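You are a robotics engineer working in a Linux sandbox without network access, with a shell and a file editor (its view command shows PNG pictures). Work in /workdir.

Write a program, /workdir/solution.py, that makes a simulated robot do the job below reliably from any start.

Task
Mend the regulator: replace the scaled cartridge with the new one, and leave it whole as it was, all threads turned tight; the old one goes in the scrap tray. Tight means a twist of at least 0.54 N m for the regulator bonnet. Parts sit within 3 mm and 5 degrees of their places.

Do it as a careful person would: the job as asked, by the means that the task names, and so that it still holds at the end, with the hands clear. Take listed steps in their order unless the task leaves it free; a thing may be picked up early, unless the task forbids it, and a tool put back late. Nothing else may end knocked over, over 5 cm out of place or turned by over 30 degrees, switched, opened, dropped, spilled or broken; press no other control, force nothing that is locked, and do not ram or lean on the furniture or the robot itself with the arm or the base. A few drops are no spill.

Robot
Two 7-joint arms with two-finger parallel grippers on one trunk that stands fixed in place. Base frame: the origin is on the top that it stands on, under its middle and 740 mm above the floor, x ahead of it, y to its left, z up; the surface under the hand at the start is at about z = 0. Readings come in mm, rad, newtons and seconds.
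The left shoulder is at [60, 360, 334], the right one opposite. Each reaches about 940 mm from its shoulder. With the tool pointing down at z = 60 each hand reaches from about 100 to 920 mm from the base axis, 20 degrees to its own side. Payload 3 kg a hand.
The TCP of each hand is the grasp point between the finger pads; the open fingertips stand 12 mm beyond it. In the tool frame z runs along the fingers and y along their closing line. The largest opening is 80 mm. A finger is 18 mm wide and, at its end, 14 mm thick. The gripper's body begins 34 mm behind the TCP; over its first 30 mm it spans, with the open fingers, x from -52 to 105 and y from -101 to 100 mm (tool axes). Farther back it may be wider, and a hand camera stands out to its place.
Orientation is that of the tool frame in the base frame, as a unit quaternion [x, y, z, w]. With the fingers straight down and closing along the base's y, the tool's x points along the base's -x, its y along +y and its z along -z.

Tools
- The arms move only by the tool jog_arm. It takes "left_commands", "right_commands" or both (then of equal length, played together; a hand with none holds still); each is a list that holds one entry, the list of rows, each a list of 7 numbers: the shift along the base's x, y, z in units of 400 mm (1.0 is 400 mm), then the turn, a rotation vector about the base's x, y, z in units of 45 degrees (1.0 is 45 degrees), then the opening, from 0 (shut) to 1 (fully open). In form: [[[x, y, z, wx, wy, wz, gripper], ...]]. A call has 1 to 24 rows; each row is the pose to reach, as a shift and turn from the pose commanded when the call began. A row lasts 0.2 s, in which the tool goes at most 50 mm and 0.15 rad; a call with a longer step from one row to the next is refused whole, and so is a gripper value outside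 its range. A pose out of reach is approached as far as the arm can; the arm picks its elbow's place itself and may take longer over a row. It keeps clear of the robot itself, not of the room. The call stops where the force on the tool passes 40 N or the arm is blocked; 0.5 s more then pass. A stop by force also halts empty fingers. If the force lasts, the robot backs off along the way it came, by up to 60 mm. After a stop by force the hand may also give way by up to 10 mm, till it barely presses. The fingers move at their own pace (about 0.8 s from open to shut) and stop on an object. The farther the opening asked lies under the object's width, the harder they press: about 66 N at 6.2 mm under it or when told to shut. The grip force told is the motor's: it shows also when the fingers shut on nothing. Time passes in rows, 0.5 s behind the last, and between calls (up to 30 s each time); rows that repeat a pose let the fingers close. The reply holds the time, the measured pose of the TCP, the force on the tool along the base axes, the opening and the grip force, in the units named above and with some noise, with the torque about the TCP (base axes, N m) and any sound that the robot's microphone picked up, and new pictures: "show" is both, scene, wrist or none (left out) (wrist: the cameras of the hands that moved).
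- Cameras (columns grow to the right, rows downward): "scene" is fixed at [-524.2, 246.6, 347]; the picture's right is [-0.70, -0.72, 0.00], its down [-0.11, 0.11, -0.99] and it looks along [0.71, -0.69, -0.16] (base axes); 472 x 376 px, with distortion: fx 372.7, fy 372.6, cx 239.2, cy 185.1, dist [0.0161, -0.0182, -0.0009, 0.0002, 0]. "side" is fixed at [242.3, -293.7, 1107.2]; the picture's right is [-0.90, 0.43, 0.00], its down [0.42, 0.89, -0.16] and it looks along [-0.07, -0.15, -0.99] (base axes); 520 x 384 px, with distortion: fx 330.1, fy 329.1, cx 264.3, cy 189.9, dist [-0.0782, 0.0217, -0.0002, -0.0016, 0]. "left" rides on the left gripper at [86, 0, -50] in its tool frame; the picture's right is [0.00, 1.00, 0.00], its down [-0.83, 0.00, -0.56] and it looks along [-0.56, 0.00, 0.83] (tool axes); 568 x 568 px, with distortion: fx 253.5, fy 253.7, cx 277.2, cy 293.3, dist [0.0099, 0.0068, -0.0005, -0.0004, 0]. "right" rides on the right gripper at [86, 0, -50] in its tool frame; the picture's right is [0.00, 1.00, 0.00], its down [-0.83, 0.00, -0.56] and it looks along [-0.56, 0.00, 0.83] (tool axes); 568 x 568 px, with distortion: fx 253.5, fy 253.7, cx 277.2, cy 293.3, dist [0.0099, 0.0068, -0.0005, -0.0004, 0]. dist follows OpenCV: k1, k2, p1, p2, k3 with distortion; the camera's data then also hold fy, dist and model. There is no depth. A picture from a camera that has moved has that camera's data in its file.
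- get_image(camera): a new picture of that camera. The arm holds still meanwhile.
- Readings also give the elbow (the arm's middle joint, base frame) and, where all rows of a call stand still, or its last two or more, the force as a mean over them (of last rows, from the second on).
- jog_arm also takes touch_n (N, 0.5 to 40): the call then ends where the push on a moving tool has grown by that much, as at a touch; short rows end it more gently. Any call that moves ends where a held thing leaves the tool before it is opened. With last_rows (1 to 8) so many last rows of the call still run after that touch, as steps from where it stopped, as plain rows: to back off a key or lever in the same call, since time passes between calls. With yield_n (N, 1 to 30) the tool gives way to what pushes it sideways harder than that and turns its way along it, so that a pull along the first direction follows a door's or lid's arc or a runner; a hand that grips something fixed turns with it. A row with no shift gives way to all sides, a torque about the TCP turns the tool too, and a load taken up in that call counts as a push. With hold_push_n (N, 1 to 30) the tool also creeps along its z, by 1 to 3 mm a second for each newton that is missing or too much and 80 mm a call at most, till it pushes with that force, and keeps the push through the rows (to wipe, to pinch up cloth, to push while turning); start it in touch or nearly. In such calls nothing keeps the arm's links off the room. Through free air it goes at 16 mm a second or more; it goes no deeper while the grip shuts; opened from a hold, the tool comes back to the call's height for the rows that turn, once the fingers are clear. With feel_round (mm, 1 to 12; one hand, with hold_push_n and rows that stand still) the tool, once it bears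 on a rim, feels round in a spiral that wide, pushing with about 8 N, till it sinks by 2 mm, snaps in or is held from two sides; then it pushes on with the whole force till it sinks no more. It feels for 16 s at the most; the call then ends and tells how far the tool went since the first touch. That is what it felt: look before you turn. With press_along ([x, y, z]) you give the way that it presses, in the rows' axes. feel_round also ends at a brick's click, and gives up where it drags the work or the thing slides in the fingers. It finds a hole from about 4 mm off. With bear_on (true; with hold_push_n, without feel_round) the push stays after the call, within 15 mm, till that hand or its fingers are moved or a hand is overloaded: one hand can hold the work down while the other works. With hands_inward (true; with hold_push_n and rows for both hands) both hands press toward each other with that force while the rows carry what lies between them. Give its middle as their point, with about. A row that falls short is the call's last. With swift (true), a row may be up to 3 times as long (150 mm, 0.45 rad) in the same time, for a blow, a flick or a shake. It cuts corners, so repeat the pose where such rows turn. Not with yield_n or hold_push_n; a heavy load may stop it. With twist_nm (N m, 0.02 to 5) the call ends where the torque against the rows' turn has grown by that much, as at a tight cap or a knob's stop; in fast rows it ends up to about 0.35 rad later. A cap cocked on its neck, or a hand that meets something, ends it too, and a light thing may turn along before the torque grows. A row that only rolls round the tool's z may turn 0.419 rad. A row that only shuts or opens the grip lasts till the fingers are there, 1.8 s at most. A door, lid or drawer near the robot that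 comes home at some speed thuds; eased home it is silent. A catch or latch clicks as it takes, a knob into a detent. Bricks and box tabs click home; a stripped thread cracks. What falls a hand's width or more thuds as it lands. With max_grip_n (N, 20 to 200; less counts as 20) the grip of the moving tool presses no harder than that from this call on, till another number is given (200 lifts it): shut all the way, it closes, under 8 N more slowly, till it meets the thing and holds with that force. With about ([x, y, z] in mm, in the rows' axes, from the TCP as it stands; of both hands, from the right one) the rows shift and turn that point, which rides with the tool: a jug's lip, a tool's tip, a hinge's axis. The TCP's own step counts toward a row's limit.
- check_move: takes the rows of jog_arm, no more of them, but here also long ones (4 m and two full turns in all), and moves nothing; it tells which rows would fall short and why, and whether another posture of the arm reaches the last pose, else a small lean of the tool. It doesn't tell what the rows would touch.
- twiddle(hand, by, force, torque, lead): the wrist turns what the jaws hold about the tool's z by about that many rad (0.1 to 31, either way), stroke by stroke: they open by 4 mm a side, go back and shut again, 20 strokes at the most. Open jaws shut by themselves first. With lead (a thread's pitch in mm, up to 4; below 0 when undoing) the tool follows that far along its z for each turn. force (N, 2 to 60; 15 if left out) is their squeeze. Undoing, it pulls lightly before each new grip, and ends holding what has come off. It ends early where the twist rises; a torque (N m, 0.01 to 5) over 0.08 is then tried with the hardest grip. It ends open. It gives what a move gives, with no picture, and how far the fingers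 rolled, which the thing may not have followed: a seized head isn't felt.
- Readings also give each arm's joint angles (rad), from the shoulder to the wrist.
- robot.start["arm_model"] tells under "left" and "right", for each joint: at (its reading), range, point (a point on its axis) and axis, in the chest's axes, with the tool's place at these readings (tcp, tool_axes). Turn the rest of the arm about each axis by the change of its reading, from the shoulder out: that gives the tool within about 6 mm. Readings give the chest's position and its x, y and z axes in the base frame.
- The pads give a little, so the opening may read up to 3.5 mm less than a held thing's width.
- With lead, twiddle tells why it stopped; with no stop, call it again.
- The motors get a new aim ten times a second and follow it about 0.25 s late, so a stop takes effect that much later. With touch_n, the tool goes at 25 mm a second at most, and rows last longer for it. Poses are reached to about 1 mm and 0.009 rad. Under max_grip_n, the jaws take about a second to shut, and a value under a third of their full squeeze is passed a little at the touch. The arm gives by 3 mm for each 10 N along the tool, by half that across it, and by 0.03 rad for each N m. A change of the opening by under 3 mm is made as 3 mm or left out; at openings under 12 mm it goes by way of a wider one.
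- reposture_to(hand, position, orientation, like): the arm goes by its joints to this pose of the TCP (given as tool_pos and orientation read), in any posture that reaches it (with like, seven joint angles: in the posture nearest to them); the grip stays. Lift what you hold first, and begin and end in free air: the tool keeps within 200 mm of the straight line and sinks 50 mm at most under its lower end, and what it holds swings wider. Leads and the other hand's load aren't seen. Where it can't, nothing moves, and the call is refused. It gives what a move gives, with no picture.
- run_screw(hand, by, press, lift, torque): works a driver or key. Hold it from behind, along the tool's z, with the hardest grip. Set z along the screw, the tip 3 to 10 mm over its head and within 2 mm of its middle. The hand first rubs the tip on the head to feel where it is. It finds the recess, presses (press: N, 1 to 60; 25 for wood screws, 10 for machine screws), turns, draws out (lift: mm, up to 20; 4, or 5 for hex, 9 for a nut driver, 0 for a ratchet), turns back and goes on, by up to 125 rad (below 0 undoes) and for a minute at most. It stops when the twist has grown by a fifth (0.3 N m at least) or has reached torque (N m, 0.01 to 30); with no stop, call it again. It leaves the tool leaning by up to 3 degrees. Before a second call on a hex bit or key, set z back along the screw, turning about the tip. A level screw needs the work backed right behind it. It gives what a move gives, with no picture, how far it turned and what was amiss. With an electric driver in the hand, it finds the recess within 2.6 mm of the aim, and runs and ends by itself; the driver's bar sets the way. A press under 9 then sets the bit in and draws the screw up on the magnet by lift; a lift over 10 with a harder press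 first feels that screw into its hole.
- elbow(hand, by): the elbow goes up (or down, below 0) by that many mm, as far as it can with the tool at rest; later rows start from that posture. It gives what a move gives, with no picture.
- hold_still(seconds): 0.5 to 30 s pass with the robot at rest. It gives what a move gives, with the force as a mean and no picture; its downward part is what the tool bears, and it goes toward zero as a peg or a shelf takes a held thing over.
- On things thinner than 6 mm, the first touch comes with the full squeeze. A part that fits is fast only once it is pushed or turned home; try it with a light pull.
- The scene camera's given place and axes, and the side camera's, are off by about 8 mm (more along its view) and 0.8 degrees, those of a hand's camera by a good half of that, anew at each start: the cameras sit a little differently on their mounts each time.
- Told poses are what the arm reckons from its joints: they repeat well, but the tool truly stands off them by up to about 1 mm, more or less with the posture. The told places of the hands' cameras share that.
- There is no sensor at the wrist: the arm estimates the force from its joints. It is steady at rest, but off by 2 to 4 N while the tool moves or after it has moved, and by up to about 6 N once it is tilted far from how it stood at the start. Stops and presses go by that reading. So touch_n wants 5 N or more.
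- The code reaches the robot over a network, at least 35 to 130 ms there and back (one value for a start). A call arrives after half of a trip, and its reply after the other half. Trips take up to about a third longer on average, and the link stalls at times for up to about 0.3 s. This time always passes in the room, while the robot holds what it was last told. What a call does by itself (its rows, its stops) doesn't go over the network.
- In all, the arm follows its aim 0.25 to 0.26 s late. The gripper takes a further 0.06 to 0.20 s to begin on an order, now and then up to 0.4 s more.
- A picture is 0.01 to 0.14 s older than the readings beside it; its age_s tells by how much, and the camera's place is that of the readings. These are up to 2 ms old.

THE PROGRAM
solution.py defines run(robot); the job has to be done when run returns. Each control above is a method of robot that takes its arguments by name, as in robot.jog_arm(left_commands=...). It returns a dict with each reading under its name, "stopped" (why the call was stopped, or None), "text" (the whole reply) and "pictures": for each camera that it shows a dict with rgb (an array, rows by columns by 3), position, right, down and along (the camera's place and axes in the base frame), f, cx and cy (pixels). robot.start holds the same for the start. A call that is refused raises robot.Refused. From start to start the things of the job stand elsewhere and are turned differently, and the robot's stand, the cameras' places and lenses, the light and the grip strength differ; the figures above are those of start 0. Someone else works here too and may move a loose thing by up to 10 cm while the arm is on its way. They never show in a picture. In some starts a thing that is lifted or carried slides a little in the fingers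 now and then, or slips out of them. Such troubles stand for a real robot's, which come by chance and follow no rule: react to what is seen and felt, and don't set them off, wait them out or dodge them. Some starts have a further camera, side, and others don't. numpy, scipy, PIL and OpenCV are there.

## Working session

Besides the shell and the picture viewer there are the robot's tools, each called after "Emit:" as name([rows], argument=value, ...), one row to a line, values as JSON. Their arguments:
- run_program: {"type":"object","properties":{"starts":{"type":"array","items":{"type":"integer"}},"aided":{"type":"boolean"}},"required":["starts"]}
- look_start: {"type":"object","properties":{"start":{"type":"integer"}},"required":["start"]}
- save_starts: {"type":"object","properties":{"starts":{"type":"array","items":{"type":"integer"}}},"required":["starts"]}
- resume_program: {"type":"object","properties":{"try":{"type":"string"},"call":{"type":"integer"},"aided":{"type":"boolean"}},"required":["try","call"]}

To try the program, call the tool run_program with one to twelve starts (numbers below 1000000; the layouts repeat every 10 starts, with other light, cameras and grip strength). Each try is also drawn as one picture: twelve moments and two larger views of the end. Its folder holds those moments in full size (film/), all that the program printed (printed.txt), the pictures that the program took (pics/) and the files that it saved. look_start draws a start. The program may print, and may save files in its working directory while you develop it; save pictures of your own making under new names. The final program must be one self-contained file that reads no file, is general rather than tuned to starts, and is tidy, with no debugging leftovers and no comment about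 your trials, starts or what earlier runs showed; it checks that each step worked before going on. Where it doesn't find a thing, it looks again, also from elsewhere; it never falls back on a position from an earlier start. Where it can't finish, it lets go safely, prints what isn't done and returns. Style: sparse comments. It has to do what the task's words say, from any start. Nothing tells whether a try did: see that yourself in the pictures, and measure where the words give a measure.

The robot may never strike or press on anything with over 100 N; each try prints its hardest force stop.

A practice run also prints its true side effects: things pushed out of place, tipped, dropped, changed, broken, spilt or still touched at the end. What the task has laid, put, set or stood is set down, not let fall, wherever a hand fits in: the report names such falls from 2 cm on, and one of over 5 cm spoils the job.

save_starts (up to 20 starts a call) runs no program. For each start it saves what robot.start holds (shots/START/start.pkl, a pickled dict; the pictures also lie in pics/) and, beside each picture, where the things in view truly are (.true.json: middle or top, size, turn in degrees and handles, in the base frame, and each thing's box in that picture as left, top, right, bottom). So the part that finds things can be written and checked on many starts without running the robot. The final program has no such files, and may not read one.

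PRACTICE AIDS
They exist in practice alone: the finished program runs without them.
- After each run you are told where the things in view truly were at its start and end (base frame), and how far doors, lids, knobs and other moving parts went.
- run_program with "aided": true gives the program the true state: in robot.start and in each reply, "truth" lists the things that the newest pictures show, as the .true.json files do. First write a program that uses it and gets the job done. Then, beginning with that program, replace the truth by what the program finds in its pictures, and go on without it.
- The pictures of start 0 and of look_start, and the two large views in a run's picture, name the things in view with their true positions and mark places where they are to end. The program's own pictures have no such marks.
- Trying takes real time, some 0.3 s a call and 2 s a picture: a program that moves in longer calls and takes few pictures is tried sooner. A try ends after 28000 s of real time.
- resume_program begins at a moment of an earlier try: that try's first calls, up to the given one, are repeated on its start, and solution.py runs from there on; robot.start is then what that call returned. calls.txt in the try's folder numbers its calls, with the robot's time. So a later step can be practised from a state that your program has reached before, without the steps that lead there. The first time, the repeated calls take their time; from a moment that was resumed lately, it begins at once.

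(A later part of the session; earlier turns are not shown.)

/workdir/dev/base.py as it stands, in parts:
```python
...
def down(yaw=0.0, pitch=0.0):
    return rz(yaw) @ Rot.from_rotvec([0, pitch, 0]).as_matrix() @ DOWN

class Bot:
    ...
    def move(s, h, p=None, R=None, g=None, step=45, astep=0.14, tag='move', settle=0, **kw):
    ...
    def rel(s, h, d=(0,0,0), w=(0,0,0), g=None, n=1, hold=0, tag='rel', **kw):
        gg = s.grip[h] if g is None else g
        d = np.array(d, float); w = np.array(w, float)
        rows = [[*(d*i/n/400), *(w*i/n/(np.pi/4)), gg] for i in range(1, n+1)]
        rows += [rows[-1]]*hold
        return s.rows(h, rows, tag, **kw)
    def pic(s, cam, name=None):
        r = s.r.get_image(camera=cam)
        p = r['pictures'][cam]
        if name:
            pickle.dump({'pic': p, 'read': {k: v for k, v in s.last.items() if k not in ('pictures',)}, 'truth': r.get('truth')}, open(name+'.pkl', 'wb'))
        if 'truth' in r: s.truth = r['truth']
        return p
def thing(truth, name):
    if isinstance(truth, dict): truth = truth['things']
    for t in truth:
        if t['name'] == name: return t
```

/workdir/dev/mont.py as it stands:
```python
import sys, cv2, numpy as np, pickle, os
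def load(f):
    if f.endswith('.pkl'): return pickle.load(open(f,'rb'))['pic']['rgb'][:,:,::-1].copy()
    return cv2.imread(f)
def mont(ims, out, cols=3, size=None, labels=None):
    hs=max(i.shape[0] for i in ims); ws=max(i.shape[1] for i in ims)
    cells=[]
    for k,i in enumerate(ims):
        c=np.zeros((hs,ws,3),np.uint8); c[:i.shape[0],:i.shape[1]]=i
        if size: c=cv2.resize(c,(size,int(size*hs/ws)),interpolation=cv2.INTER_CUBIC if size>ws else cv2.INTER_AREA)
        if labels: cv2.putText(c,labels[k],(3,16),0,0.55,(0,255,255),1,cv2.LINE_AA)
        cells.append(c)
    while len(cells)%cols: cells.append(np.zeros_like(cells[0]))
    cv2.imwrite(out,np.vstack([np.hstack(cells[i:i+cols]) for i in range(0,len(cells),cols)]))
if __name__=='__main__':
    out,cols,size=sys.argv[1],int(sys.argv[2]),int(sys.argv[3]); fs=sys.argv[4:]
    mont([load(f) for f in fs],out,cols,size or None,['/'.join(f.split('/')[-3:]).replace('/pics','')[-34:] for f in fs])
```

View /workdir/view/a.png

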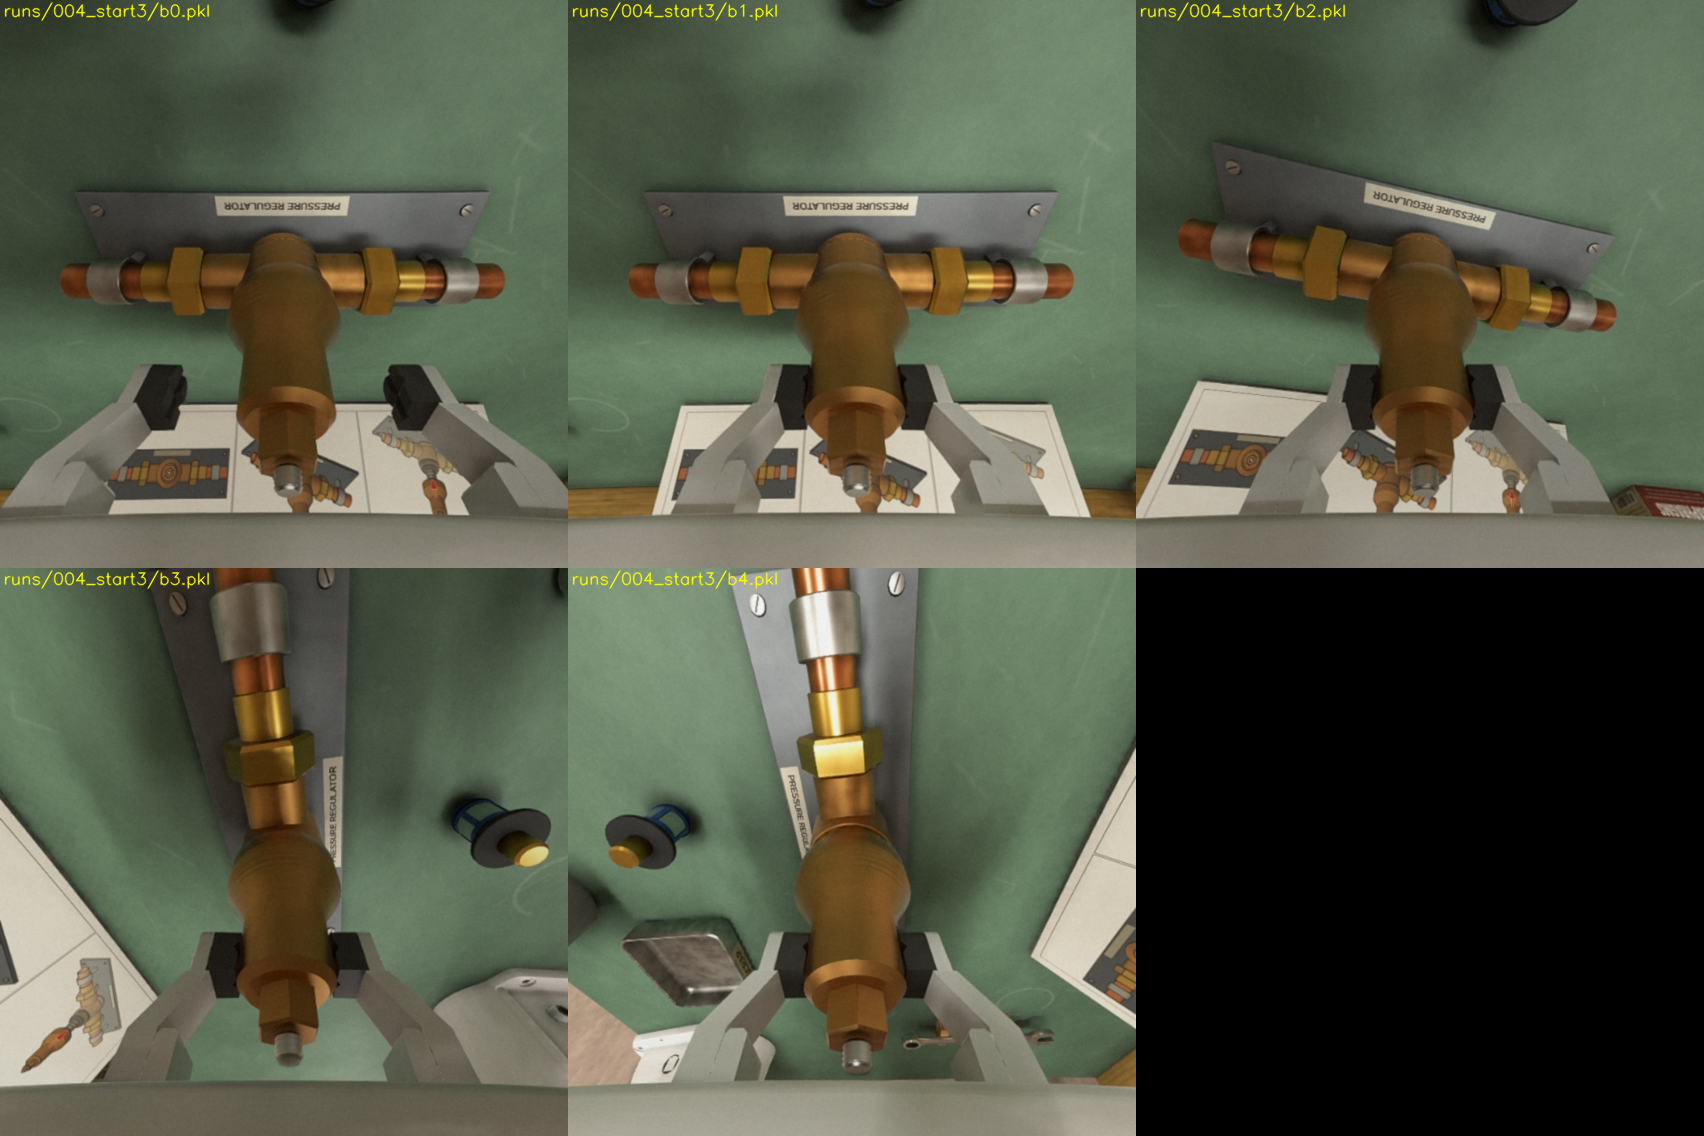

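```bash
cd /workdir; tail -5 runs/004_start3/calls.txt; cat > dev/e3.py <<'EOF'
def run(robot):
    b = Bot(robot)
    h = 'right'
    B = np.array([301.2, 50.0])
    b.rel(h, g=0, hold=2)
    for i in range(4):
        r = b.rel(h, d=(0,0,12), n=2, hold=2, tag='lift'); b.pic(h, 'c%d' % i)
    b.pic('scene', 'c4')
    b.rel(h, d=(0,0,40), n=2, hold=2, tag='lift'); b.pic(h, 'c5'); b.pic('scene', 'c6')
    print(b.truth)
    b.move(h, None, down(np.pi))
    b.move(h, [300,-100,220], down(np.pi/2))
    b.move(h, [300,-160,80], down(np.pi/2), settle=2)
    r = b.rel(h, d=(0,0,-40), n=10, touch_n=6, tag='set')
    b.rel(h, g=1, hold=3, tag='open'); b.pic(h, 'c7'); print(b.truth)
    b.rel(h, d=(0,0,150), n=4)
    b.move(h, [B[0], B[1], 200], down(0)); b.pic(h, 'd1')
    b.move(h, [B[0]+60, B[1], 160], down(0)); b.pic(h, 'd2')
    b.move(h, [B[0], B[1], 140], down(0)); b.pic(h, 'd3')
    b.move(h, [B[0]-50, B[1], 110], down(0)); b.pic(h, 'd4')
    b.move(h, [B[0]-50, B[1], 200], down(0))
    print(b.truth)
EOF
cat dev/base.py dev/e3.py > solution.py
```

```text
28 80.6 s twiddle
29 100.4 s twiddle
30 120.4 s twiddle
31 138.9 s twiddle
32 139.0 s get_image
```

Emit:
resume_program(try="004_start3", call=31, aided=true)

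```text
start 3: the program ran to its end; ended at 170 s after 29 calls; force stops 0; side effects: none; picture: runs/005_start3/film.png
truly, at the start (base frame, mm): new cartridge middle [165.0, 62.0, 28.0], turned -28.0 degrees; regulator bonnet middle [301.0, 50.0, 106.0], turned -90.0 degrees; scrap tray top [116.0, -109.0, 4.0], turned 89.0 degrees; leaflet middle [583.0, 70.0, 133.0], turned -90.0 degrees; diaphragm box middle [661.0, 550.0, 30.0], turned -86.0 degrees; bonnet spanner middle [451.0, -310.0, 22.0], turned 0.0 degrees; tool rest middle [451.0, -310.0, 10.0], turned 0.0 degrees
truly, at the end (base frame, mm): new cartridge middle [165.0, 62.0, 28.0], turned -28.0 degrees; regulator spring middle [301.0, 50.0, 99.0], turned -90.0 degrees; regulator bonnet middle [300.0, -160.0, 41.0], turned -180.0 degrees; scaled cartridge middle [301.0, 50.0, 66.0], turned -90.0 degrees; scrap tray top [116.0, -109.0, 4.0], turned 89.0 degrees; scrap tray middle [116.0, -109.0, 13.0], turned 89.0 degrees; leaflet middle [583.0, 70.0, 133.0], turned -90.0 degrees; diaphragm box middle [661.0, 550.0, 30.0], turned -86.0 degrees
0.2, 0.08] gap 79.9 gf 0.1 q [-0.546, -0.911, 1.525, 2.377, 1.054, 1.138, 0.319] stop None
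     ["right joints allow a turn about the tool's z of: [0.175, -5.411]"]
move t 167.2 p [361.4, 49.6, 160.0] yaw 0.1 F [0.5, 0.8, 0.7] T [-0.04, 0.09, 0.02] gap 79.9 gf 0.1 q [-0.822, -0.906, 1.712, 2.274, 1.093, 1.068, 0.22] stop None
     ["right joints allow a turn about the tool's z of: [0.524, -4.363]"]
move t 168.2 p [301.2, 50.7, 140.7] yaw -0.1 F [2.0, 1.6, 1.1] T [0.04, 0.29, 0.19] gap 79.9 gf 0.1 q [-0.654, -0.853, 1.726, 2.389, 1.117, 0.972, 0.298] stop None
     ["right joints allow a turn about the tool's z of: [0.0, -4.538]"]
move t 169.2 p [250.5, 50.0, 109.3] yaw -0.1 F [0.1, 1.0, 0.0] T [0.04, 0.05, 0.07] gap 79.9 gf 0.1 q [-0.576, -0.792, 1.812, 2.461, 1.154, 0.864, 0.361] stop None
     ["right joints allow a turn about the tool's z of: [0.175, -4.538]"]
move t 170.3 p [251.4, 49.2, 200.2] yaw -0.2 F [1.2, 1.9, -0.2] T [-0.1, 0.16, -0.03] gap 79.9 gf 0.0 q [-0.356, -0.777, 1.482, 2.463, 0.948, 1.026, 0.469] stop None
     ["right joints allow a turn about the tool's z of: [1.222, -4.712]"]
[{'name': 'new cartridge', 'centre': [165.0, 62.0, 28.0], 'size': [40.0, 40.0, 56.0], 'yaw': -28.0, 'tilt': 0, 'foot_top_z': [0.0, 56.0]}, {'name': 'regulator spring', 'centre': [301.0, 50.0, 99.0], 'size': [24.0, 24.0, 42.0], 'yaw': -90.0, 'tilt': 0, 'foot_top_z': [78.0, 120.0]}, {'name': 'regulator bonnet', 'centre': [300.0, -160.0, 41.0], 'size': [54.0, 54.0, 82.0], 'yaw': -180.0, 'tilt': 0, 'foot_top_z': [0.0, 82.0]}, {'name': 'scaled cartridge', 'centre': [301.0, 50.0, 66.0], 'size': [40.0, 40.0, 56.0], 'yaw': -90.0, 'tilt': 0, 'foot_top_z': [38.0, 94.0]}, {'name': 'scrap tray', 'top': [116.0, -109.0, 4.0], 'size': [120.0, 90.0], 'yaw': 89.0}, {'name': 'scrap tray', 'centre': [116.0, -109.0, 13.0], 'size': [130.0, 100.0, 25.0], 'yaw': 89.0, 'tilt': 0, 'foot_top_z':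 [0.0, 25.0]}, {'name': 'leaflet', 'centre': [583.0, 70.0, 133.0], 'size': [420.0, 193.0, 265.0], 'yaw': -90.0, 'tilt': 0, 'foot_top_z': [0.0, 265.0]}, {'name': 'diaphragm box', 'centre': [661.0, 550.0, 30.0], 'size': [120.0, 70.0, 60.0], 'yaw': -86.0, 'tilt': 0, 'foot_top_z': [0.0, 60.0]}, {'name': 'tool rest', 'centre': [451.0, -310.0, 10.0], 'size': [102.0, 50.0, 20.0], 'yaw': 0.0, 'tilt': 0, 'foot_top_z': [0.0, 20.0]}, {'name': 'bonnet spanner', 'centre': [451.0, -310.0, 22.0], 'size': [213.0, 38.0, 10.0], 'yaw': 0.0, 'tilt': 2, 'foot_top_z': [17.0, 28.0], 'handles': [[452.0, -311.0, 22.0]]}]
```

```bash
cd /workdir; cat runs/005_start3/printed.txt | grep -v 'joints allow' | cut -c1-200; python3 dev/mont.py view/a.png 4 480 runs/005_start3/[cd]?.pkl
```

```text
rel t 140.1 p [301.2, 49.6, 129.8] yaw -96.2 F [-0.5, 1.0, -2.4] T [-0.02, 0.0, 0.01] gap 33.5 gf 67.0 q [-0.246, 0.503, 1.216, 2.433, -0.796, 0.684, -3.012] stop None
lift t 141.4 p [301.3, 49.2, 141.8] yaw -96.2 F [-0.1, 0.5, -1.9] T [0.07, 0.12, -0.02] gap 33.5 gf 67.7 q [-0.295, 0.485, 1.276, 2.436, -0.761, 0.705, -3.035] stop None
lift t 142.8 p [301.0, 49.4, 154.2] yaw -96.2 F [-1.6, 0.2, -2.4] T [0.04, -0.08, 0.0] gap 33.5 gf 67.4 q [-0.347, 0.471, 1.339, 2.438, -0.728, 0.726, -3.056] stop None
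lift t 144.2 p [301.5, 49.1, 166.1] yaw -96.2 F [-1.7, 0.6, -2.4] T [0.08, -0.06, 0.09] gap 33.5 gf 68.0 q [-0.401, 0.461, 1.401, 2.438, -0.7, 0.749, -3.074] stop None
lift t 145.6 p [301.7, 49.1, 178.3] yaw -96.2 F [-1.5, -0.4, -2.9] T [0.08, -0.07, 0.15] gap 33.5 gf 68.5 q [-0.454, 0.457, 1.464, 2.435, -0.677, 0.777, -3.089] stop None
lift t 147.1 p [301.4, 49.1, 217.9] yaw -96.2 F [-0.9, 0.4, -2.3] T [-0.06, 0.08, -0.02] gap 33.5 gf 68.2 q [-0.614, 0.475, 1.66, 2.416, -0.632, 0.878, -3.112] stop None
[{'name': 'new cartridge', 'centre': [165.0, 62.0, 28.0], 'size': [40.0, 40.0, 56.0], 'yaw': -28.0, 'tilt': 0, 'foot_top_z': [0.0, 56.0]}, {'name': 'regulator spring', 'centre': [301.0, 50.0, 99.0], '
move t 149.9 p [301.4, 49.3, 218.4] yaw -179.7 F [0.6, 0.4, -1.2] T [0.13, 0.18, 0.01] gap 33.5 gf 68.3 q [-0.798, 0.176, 1.831, 2.443, -0.241, 0.759, -1.934] stop None
move t 152.8 p [300.4, -100.0, 219.6] yaw 89.9 F [0.9, 1.3, -3.2] T [0.01, 0.21, 0.11] gap 33.5 gf 68.0 q [-1.62, 0.543, 2.379, 2.798, -0.506, 0.827, -0.372] stop None
move t 154.8 p [299.2, -160.3, 80.5] yaw 90.2 F [0.4, 0.5, -1.3] T [0.11, 0.1, 0.15] gap 33.5 gf 68.2 q [-1.323, 0.044, 1.948, 2.983, -0.243, 0.18, -0.709] stop None
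set t 157.0 p [300.0, -159.4, 53.4] yaw 90.2 F [0.2, 0.9, 0.1] T [0.04, 0.18, -0.01] gap 33.5 gf 67.8 q [-1.487, -0.199, 2.433, 2.892, 0.923, 0.161, -1.534] stop stopped in row 9 (right hand): the for
open t 159.4 p [299.9, -159.5, 53.3] yaw 90.2 F [0.4, 0.6, -0.1] T [0.01, 0.1, 0.0] gap 79.9 gf 0.1 q [-1.489, -0.199, 2.433, 2.892, 0.923, 0.161, -1.536] stop None
[{'name': 'new cartridge', 'centre': [165.0, 62.0, 28.0], 'size': [40.0, 40.0, 56.0], 'yaw': -28.0, 'tilt': 0, 'foot_top_z': [0.0, 56.0]}, {'name': 'regulator spring', 'centre': [301.0, 50.0, 99.0], '
rel t 162.5 p [300.4, -159.2, 202.9] yaw 90.2 F [-0.7, 1.1, 0.3] T [-0.01, 0.01, 0.02] gap 79.9 gf 0.0 q [-0.211, -0.883, 1.056, 2.89, 0.904, 1.025, -1.525] stop None
move t 166.2 p [300.6, 49.5, 200.5] yaw -0.1 F [0.5, 0.3, 0.7] T [0.09, 0.2, 0.08] gap 79.9 gf 0.1 q [-0.546, -0.911, 1.525, 2.377, 1.054, 1.138, 0.319] stop None
move t 167.2 p [361.4, 49.6, 160.0] yaw 0.1 F [0.5, 0.8, 0.7] T [-0.04, 0.09, 0.02] gap 79.9 gf 0.1 q [-0.822, -0.906, 1.712, 2.274, 1.093, 1.068, 0.22] stop None
move t 168.2 p [301.2, 50.7, 140.7] yaw -0.1 F [2.0, 1.6, 1.1] T [0.04, 0.29, 0.19] gap 79.9 gf 0.1 q [-0.654, -0.853, 1.726, 2.389, 1.117, 0.972, 0.298] stop None
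move t 169.2 p [250.5, 50.0, 109.3] yaw -0.1 F [0.1, 1.0, 0.0] T [0.04, 0.05, 0.07] gap 79.9 gf 0.1 q [-0.576, -0.792, 1.812, 2.461, 1.154, 0.864, 0.361] stop None
move t 170.3 p [251.4, 49.2, 200.2] yaw -0.2 F [1.2, 1.9, -0.2] T [-0.1, 0.16, -0.03] gap 79.9 gf 0.0 q [-0.356, -0.777, 1.482, 2.463, 0.948, 1.026, 0.469] stop None
[{'name': 'new cartridge', 'centre': [165.0, 62.0, 28.0], 'size': [40.0, 40.0, 56.0], 'yaw': -28.0, 'tilt': 0, 'foot_top_z': [0.0, 56.0]}, {'name': 'regulator spring', 'centre': [301.0, 50.0, 99.0], '
```

View /workdir/view/a.png

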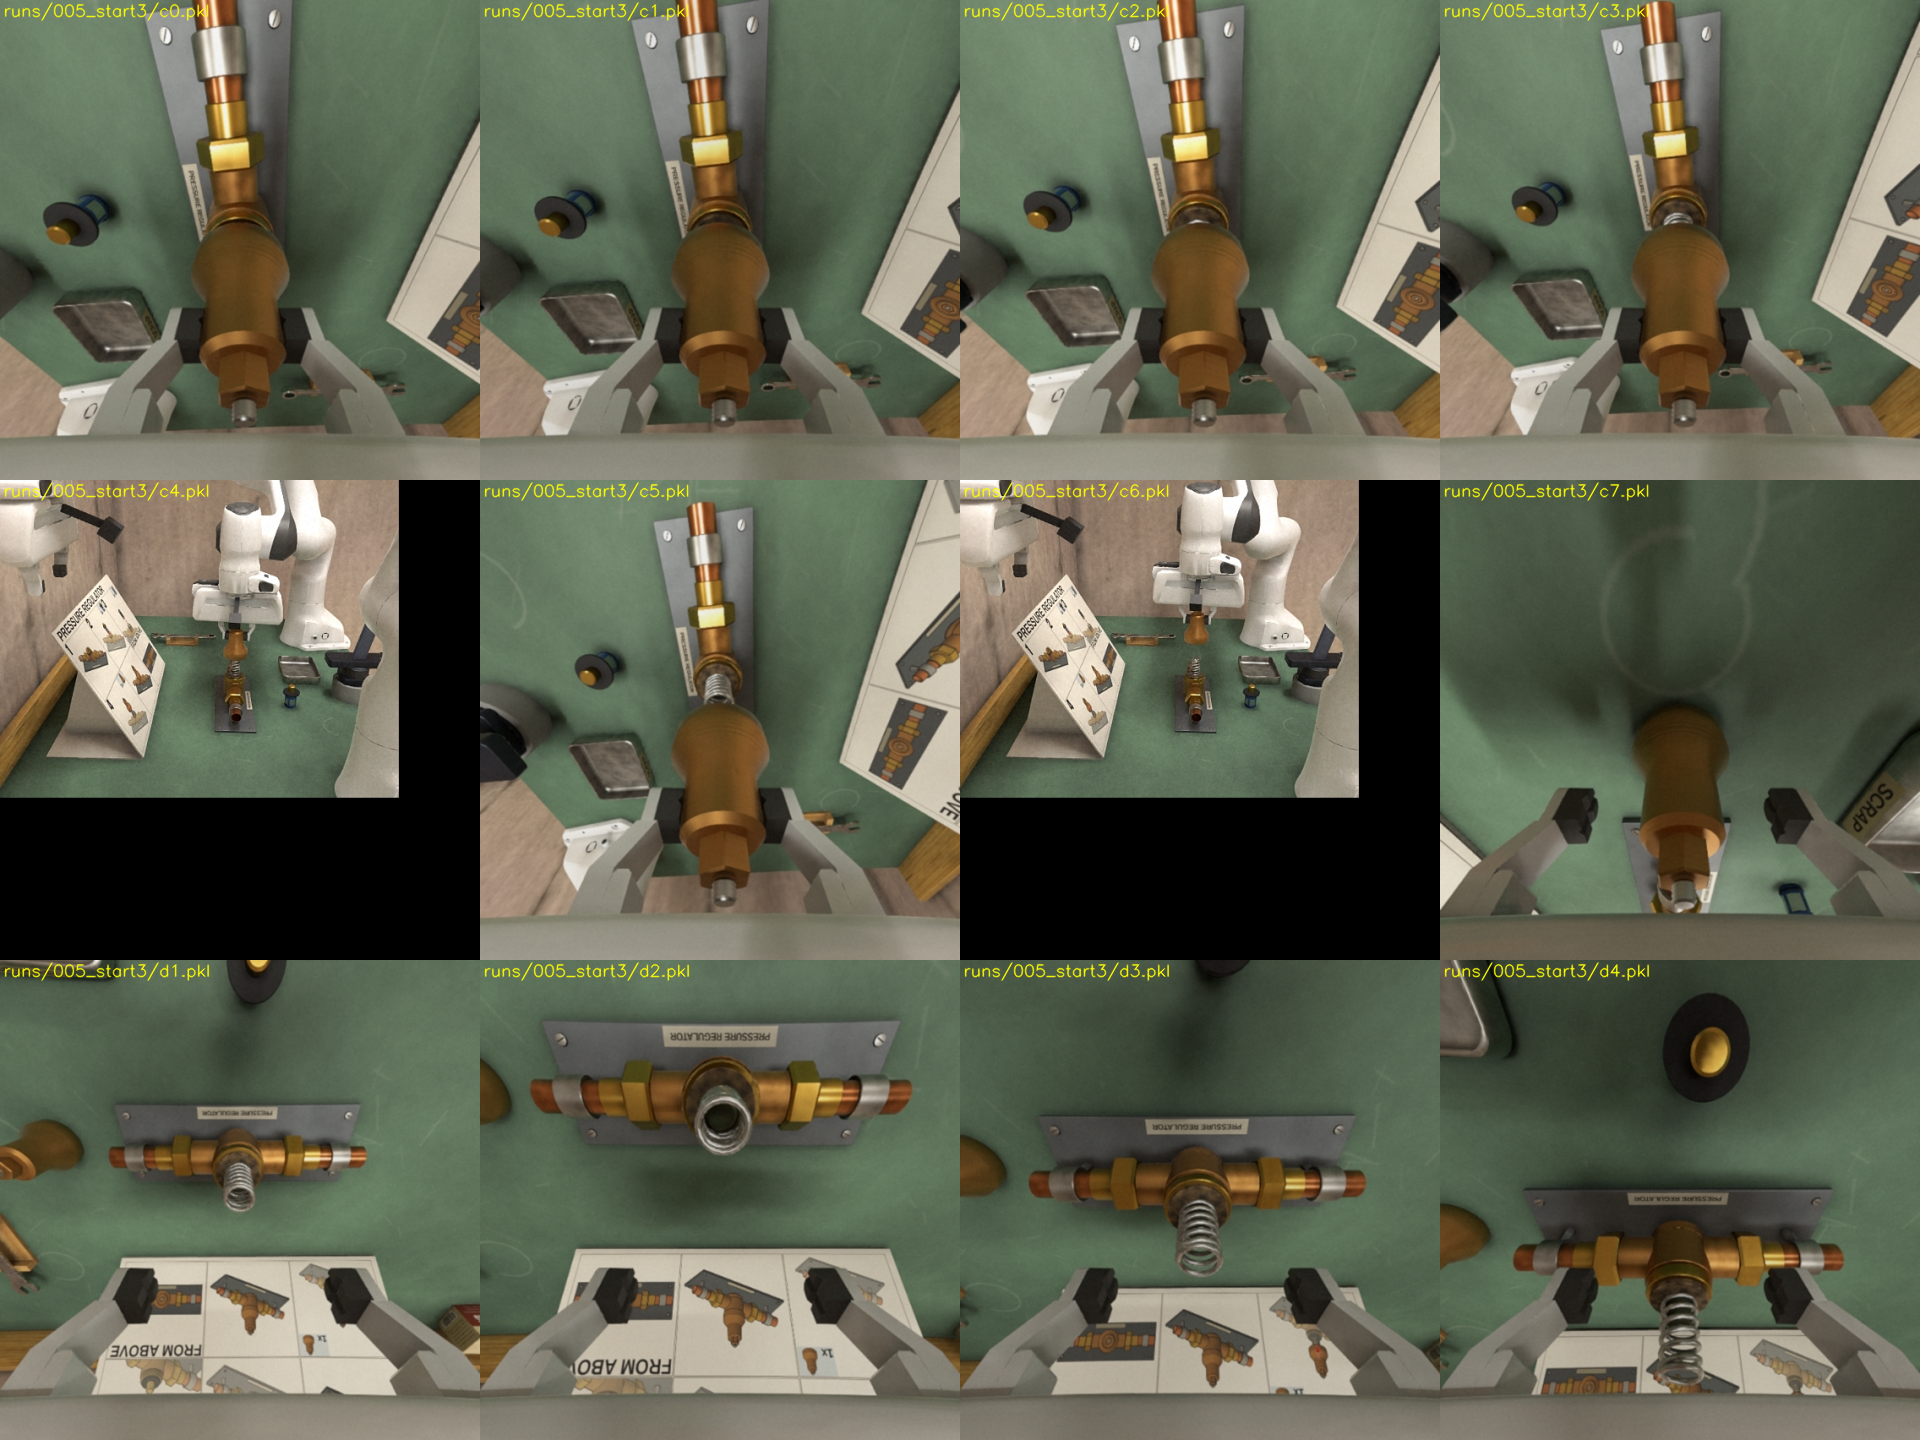

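```bash
cd /workdir; tail -2 runs/005_start3/calls.txt; cat > dev/e4.py <<'EOF'
def show(b, *names):
    for n in names:
        t = thing(b.truth, n)
        print('   TRUE', n, t and (t.get('centre'), t['yaw'], t.get('tilt'), t.get('foot_top_z')))
def run(robot):
    b = Bot(robot)
    h = 'right'
    B = np.array([301.2, 50.0]); C = np.array([165, 62.])
    b.move(h, [*B, 160], down(np.pi/2))
    b.move(h, [*B, 108], down(np.pi/2), settle=2, g=0.6); b.pic(h, 'e0')
    b.rel(h, g=0, hold=4, max_grip_n=30, tag='grip spring'); b.pic(h, 'e1'); show(b, 'regulator spring', 'scaled cartridge')
    b.rel(h, d=(0,0,10), n=3, hold=2)
    b.rel(h, d=(0,0,50), n=3, hold=2); b.pic(h, 'e2'); show(b, 'regulator spring', 'scaled cartridge')
    b.move(h, [390, -90, 168], down(np.pi/2))
    b.move(h, [390, -90, 45], down(np.pi/2), settle=2)
    b.rel(h, d=(0,0,-20), n=10, touch_n=5, tag='set')
    b.rel(h, g=0.6, hold=3, tag='open'); b.pic(h, 'e3'); show(b, 'regulator spring')
    b.rel(h, d=(0,0,140), n=4)
    b.move(h, [B[0], B[1]+70, 160], down(np.pi/2)); b.pic(h, 'e4')
    b.move(h, [B[0], B[1], 130], down(np.pi/2)); b.pic(h, 'e5')
    b.move(h, [B[0], B[1], 92], down(np.pi/2), settle=2, step=15); b.pic(h, 'e6')
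    b.rel(h, g=0, hold=4, max_grip_n=200, tag='grip old'); b.pic(h, 'e7'); show(b, 'scaled cartridge')
    for i in range(8):
        b.rel(h, d=(0,0,2), n=1, hold=3, tag='pull')
    b.pic(h, 'e8'); show(b, 'scaled cartridge')
    b.rel(h, d=(0,0,50), n=4, hold=2); b.pic(h, 'e9'); show(b, 'scaled cartridge')
    b.move(h, [B[0], B[1]+70, 180], down(np.pi/2)); b.pic(h, 'f0')
    b.move(h, [116, -109, 170], down(np.pi/2))
    b.move(h, [116, -109, 70], down(np.pi/2), settle=2)
    b.rel(h, d=(0,0,-20), n=10, touch_n=5, tag='set')
    b.rel(h, g=0.6, hold=3, tag='open'); b.pic(h, 'f1'); show(b, 'scaled cartridge')
    b.rel(h, d=(0,0,120), n=4); b.pic(h, 'f2')
    b.move(h, [B[0], B[1]+86, 150], down(np.pi/2)); b.pic(h, 'f3')
    b.move(h, [B[0], B[1], 130], down(np.pi/2)); b.pic(h, 'f4')
    b.move(h, [B[0], B[1], 180], down(np.pi/2))
EOF
cat dev/base.py dev/e4.py > solution.py
```

```text
59 169.2 s get_image
60 170.3 s jog_arm
```

Emit:
resume_program(try="005_start3", call=60, aided=true)

```text
start 3: the program ran to its end; ended at 225 s after 47 calls; force stops 0; side effects: none; picture: runs/006_start3/film.png
truly, at the start (base frame, mm): new cartridge middle [165.0, 62.0, 28.0], turned -28.0 degrees; regulator bonnet middle [301.0, 50.0, 106.0], turned -90.0 degrees; scrap tray top [116.0, -109.0, 4.0], turned 89.0 degrees; leaflet middle [583.0, 70.0, 133.0], turned -90.0 degrees; diaphragm box middle [661.0, 550.0, 30.0], turned -86.0 degrees; bonnet spanner middle [451.0, -310.0, 22.0], turned 0.0 degrees; tool rest middle [451.0, -310.0, 10.0], turned 0.0 degrees
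truly, at the end (base frame, mm): new cartridge middle [165.0, 62.0, 28.0], turned -28.0 degrees; regulator spring middle [390.0, -89.0, 21.0], turned -90.0 degrees; regulator bonnet middle [300.0, -160.0, 41.0], turned -180.0 degrees; scaled cartridge middle [130.0, -106.0, 32.0], turned -89.0 degrees; scrap tray top [116.0, -109.0, 4.0], turned 89.0 degrees; leaflet middle [583.0, 70.0, 133.0], turned -90.0 degrees; scrap tray middle [116.0, -109.0, 13.0], turned 89.0 degrees; diaphragm box middle [661.0, 550.0, 30.0], turned -86.0 degrees; bonnet spanner middle [451.0, -310.0, 22.0], turned 0.0 degrees; tool rest middle [451.0, -310.0, 10.0], turned 0.0 degrees
s z of: [2.618, -2.967]"]
   TRUE scaled cartridge ([301.0, 50.0, 132.0], -90.0, 0, [104.0, 160.0])
move t 209.5 p [301.6, 120.7, 179.8] yaw 90.1 F [-0.3, -0.9, -1.0] T [0.1, -0.03, -0.03] gap 14.6 gf 68.8 q [-0.888, -0.485, 1.97, 2.217, 0.623, 0.833, -0.895] stop None
     ["right joints allow a turn about the tool's z of: [2.094, -2.967]"]
move t 212.5 p [115.9, -109.7, 169.6] yaw 89.9 F [-1.4, 1.5, -2.1] T [-0.12, -0.02, 0.04] gap 14.6 gf 68.0 q [0.374, -1.609, 1.377, 3.032, 1.382, 1.625, -1.086] stop None
     ["right joints allow a turn about the tool's z of: [3.142, -2.443]"]
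move t 213.2 p [116.4, -107.7, 148.3] yaw 89.9 F [-0.7, 0.0, -1.3] T [0.01, -0.02, 0.04] gap 14.6 gf 68.3 q [0.363, -1.723, 1.508, 3.033, 1.527, 1.724, -1.094] stop None
     ['right hand out of reach, approached as far as the arm can: row 1 (row 1: joint 2, 4 at its end (1 is at the shoulder); short by 11.0 mm and 0.0 rad)', "right joints allow a turn about the tool's z of: [3.142, -2.443]"]
set t 215.9 p [116.7, -107.0, 128.0] yaw 89.9 F [-0.4, 0.3, -1.5] T [0.04, 0.09, 0.08] gap 14.6 gf 68.2 q [0.372, -1.592, 1.573, 3.033, 1.574, 1.59, -1.089] stop None
     ["right joints allow a turn about the tool's z of: [3.142, -2.443]"]
open t 218.2 p [116.7, -107.0, 128.0] yaw 89.9 F [-0.4, 0.4, -1.2] T [0.04, 0.09, 0.08] gap 47.5 gf 0.1 q [0.372, -1.592, 1.573, 3.033, 1.574, 1.59, -1.089] stop None
     ["right joints allow a turn about the tool's z of: [3.142, -2.443]"]
   TRUE scaled cartridge ([130.0, -106.0, 32.0], -89.0, 0, [4.0, 60.0])
rel t 219.7 p [116.4, -108.3, 248.8] yaw 89.9 F [0.4, 1.5, -0.7] T [-0.09, 0.12, 0.01] gap 47.5 gf 0.0 q [0.361, -1.497, 1.014, 2.951, 1.012, 1.597, -1.045] stop None
     ["right joints allow a turn about the tool's z of: [3.142, -3.142]"]
move t 222.8 p [300.4, 136.5, 148.8] yaw 90.0 F [-1.2, -0.5, -0.1] T [0.1, -0.13, -0.05] gap 47.5 gf 0.2 q [0.382, 0.389, 0.737, 2.196, -0.405, 0.698, -0.171] stop None
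     ["right joints allow a turn about the tool's z of: [2.443, -3.84]"]
move t 223.8 p [302.2, 49.6, 130.2] yaw 89.8 F [0.4, 2.2, -0.2] T [-0.17, 0.12, 0.03] gap 47.5 gf 0.1 q [0.218, 0.223, 0.782, 2.477, -0.312, 0.522, -0.309] stop None
     ["right joints allow a turn about the tool's z of: [2.443, -3.84]"]
move t 224.8 p [301.1, 50.0, 180.6] yaw 89.9 F [0.5, -0.3, -0.2] T [0.26, 0.14, -0.04] gap 47.5 gf 0.0 q [0.15, 0.054, 0.885, 2.468, -0.073, 0.642, -0.476] stop None
     ["right joints allow a turn about the tool's z of: [2.443, -3.84]"]
```

```bash
cd /workdir; cat runs/006_start3/printed.txt | grep -v 'joints allow' | cut -c1-130; python3 dev/mont.py view/a.png 4 480 runs/006_start3/[ef]?.pkl
```

```text
move t 173.3 p [302.0, 50.5, 160.2] yaw 90.2 F [-1.1, 0.0, -0.6] T [0.0, -0.03, 0.03] gap 79.9 gf 0.1 q [-0.73, -0.419, 1.805, 2.4
move t 174.6 p [301.0, 49.8, 107.7] yaw 90.2 F [0.9, -0.2, 0.5] T [0.16, 0.13, 0.08] gap 48.1 gf 0.1 q [-0.937, -0.497, 2.061, 2.4
grip spring t 177.7 p [300.9, 49.8, 107.6] yaw 90.2 F [1.0, -0.3, 0.6] T [0.17, 0.14, 0.08] gap 24.3 gf 27.1 q [-0.937, -0.497, 2.
   TRUE regulator spring ([300.0, 50.0, 99.0], -90.0, 0, [78.0, 120.0])
   TRUE scaled cartridge ([301.0, 50.0, 66.0], -90.0, 0, [38.0, 94.0])
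rel t 179.3 p [301.1, 49.6, 117.6] yaw 90.2 F [0.6, 0.8, -1.1] T [-0.02, 0.12, 0.0] gap 24.3 gf 27.4 q [-0.901, -0.478, 2.016, 2.4
rel t 180.8 p [300.3, 49.5, 167.5] yaw 90.2 F [-0.9, 1.0, -0.6] T [0.02, -0.04, 0.07] gap 24.3 gf 27.0 q [-0.677, -0.394, 1.756, 2
   TRUE regulator spring ([300.0, 50.0, 159.0], -90.0, 0, [138.0, 180.0])
   TRUE scaled cartridge ([301.0, 50.0, 66.0], -90.0, 0, [38.0, 94.0])
move t 182.2 p [390.6, -89.9, 168.9] yaw 90.2 F [1.2, 0.4, -0.4] T [0.09, 0.24, 0.02] gap 24.3 gf 27.1 q [-0.66, -0.304, 1.408, 2.
move t 183.8 p [390.1, -89.6, 44.3] yaw 89.6 F [0.7, 1.2, -2.0] T [-0.11, 0.17, 0.09] gap 24.3 gf 27.1 q [-1.491, -0.503, 2.349, 2
set t 186.2 p [389.9, -89.4, 29.7] yaw 89.6 F [-0.4, 1.6, -0.2] T [-0.1, 0.1, 0.09] gap 24.3 gf 27.9 q [-1.536, -0.545, 2.409, 2.5
open t 188.0 p [389.9, -89.4, 29.6] yaw 89.6 F [-0.5, 1.4, 0.1] T [-0.09, 0.08, 0.09] gap 48.3 gf 0.1 q [-1.536, -0.545, 2.409, 2.
   TRUE regulator spring ([390.0, -89.0, 21.0], -90.0, 0, [0.0, 42.0])
rel t 189.4 p [389.7, -89.9, 168.7] yaw 89.6 F [-1.4, -1.1, -0.8] T [0.24, 0.05, 0.07] gap 48.3 gf 0.2 q [-0.661, -0.311, 1.41, 2.
move t 191.3 p [301.4, 120.1, 160.4] yaw 90.0 F [-0.8, -1.3, -0.2] T [0.29, -0.11, -0.04] gap 48.3 gf 0.1 q [-0.934, -0.513, 2.028
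move t 192.3 p [300.7, 50.5, 130.5] yaw 90.2 F [0.3, 0.9, -0.3] T [0.02, 0.03, 0.07] gap 48.3 gf 0.1 q [-0.873, -0.428, 1.981, 2.4
move t 193.9 p [301.5, 49.3, 91.8] yaw 90.1 F [-0.9, 1.2, 2.2] T [-0.14, -0.08, 0.12] gap 48.3 gf 0.0 q [-1.023, -0.51, 2.152, 2.4
grip old t 195.9 p [301.3, 49.3, 91.7] yaw 90.1 F [-2.0, 1.3, 2.3] T [-0.12, -0.06, 0.14] gap 14.6 gf 68.3 q [-1.023, -0.51, 2.152
   TRUE scaled cartridge ([301.0, 50.0, 66.0], -90.0, 0, [38.0, 94.0])
pull t 197.3 p [301.3, 49.3, 91.7] yaw 90.1 F [-0.2, 2.1, -4.6] T [-0.12, -0.09, 0.15] gap 14.6 gf 68.3 q [-1.023, -0.51, 2.152, 2
pull t 198.6 p [301.3, 49.3, 91.8] yaw 90.1 F [0.8, 3.6, -10.7] T [-0.08, -0.14, 0.13] gap 14.6 gf 67.6 q [-1.021, -0.51, 2.152, 2
pull t 200.0 p [301.3, 48.8, 93.7] yaw 90.1 F [-0.4, 1.2, -12.4] T [-0.14, -0.07, 0.11] gap 14.6 gf 68.0 q [-1.014, -0.504, 2.143,
pull t 201.3 p [301.6, 49.3, 95.5] yaw 90.2 F [-2.3, -0.6, -12.8] T [-0.22, -0.03, 0.1] gap 14.6 gf 67.8 q [-1.011, -0.503, 2.136,
pull t 202.7 p [301.6, 49.5, 97.5] yaw 90.2 F [-0.2, 1.8, -13.0] T [-0.1, -0.12, 0.1] gap 14.6 gf 68.2 q [-1.002, -0.497, 2.128, 2
pull t 204.0 p [301.5, 49.2, 99.6] yaw 90.0 F [0.2, 1.2, -13.5] T [-0.05, -0.04, 0.09] gap 14.6 gf 67.7 q [-0.995, -0.492, 2.119, 
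pull t 205.3 p [301.6, 49.4, 102.0] yaw 90.2 F [-2.7, 1.5, -13.4] T [-0.01, 0.03, 0.09] gap 14.6 gf 67.9 q [-0.99, -0.489, 2.11, 2
pull t 206.7 p [301.6, 49.0, 103.6] yaw 90.1 F [0.8, 1.5, -13.9] T [-0.02, -0.05, 0.1] gap 14.6 gf 67.6 q [-0.979, -0.485, 2.101, 
   TRUE scaled cartridge ([301.0, 50.0, 78.0], -90.0, 0, [50.0, 106.0])
rel t 208.5 p [301.5, 49.6, 157.9] yaw 90.1 F [1.6, 1.6, -1.1] T [-0.08, 0.18, 0.0] gap 14.6 gf 67.5 q [-0.756, -0.377, 1.836, 2.4
   TRUE scaled cartridge ([301.0, 50.0, 132.0], -90.0, 0, [104.0, 160.0])
move t 209.5 p [301.6, 120.7, 179.8] yaw 90.1 F [-0.3, -0.9, -1.0] T [0.1, -0.03, -0.03] gap 14.6 gf 68.8 q [-0.888, -0.485, 1.97,
move t 212.5 p [115.9, -109.7, 169.6] yaw 89.9 F [-1.4, 1.5, -2.1] T [-0.12, -0.02, 0.04] gap 14.6 gf 68.0 q [0.374, -1.609, 1.377
move t 213.2 p [116.4, -107.7, 148.3] yaw 89.9 F [-0.7, 0.0, -1.3] T [0.01, -0.02, 0.04] gap 14.6 gf 68.3 q [0.363, -1.723, 1.508,
set t 215.9 p [116.7, -107.0, 128.0] yaw 89.9 F [-0.4, 0.3, -1.5] T [0.04, 0.09, 0.08] gap 14.6 gf 68.2 q [0.372, -1.592, 1.573, 3
open t 218.2 p [116.7, -107.0, 128.0] yaw 89.9 F [-0.4, 0.4, -1.2] T [0.04, 0.09, 0.08] gap 47.5 gf 0.1 q [0.372, -1.592, 1.573, 3
   TRUE scaled cartridge ([130.0, -106.0, 32.0], -89.0, 0, [4.0, 60.0])
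rel t 219.7 p [116.4, -108.3, 248.8] yaw 89.9 F [0.4, 1.5, -0.7] T [-0.09, 0.12, 0.01] gap 47.5 gf 0.0 q [0.361, -1.497, 1.014, 2.
move t 222.8 p [300.4, 136.5, 148.8] yaw 90.0 F [-1.2, -0.5, -0.1] T [0.1, -0.13, -0.05] gap 47.5 gf 0.2 q [0.382, 0.389, 0.737, 2
move t 223.8 p [302.2, 49.6, 130.2] yaw 89.8 F [0.4, 2.2, -0.2] T [-0.17, 0.12, 0.03] gap 47.5 gf 0.1 q [0.218, 0.223, 0.782, 2.47
move t 224.8 p [301.1, 50.0, 180.6] yaw 89.9 F [0.5, -0.3, -0.2] T [0.26, 0.14, -0.04] gap 47.5 gf 0.0 q [0.15, 0.054, 0.885, 2.46
```

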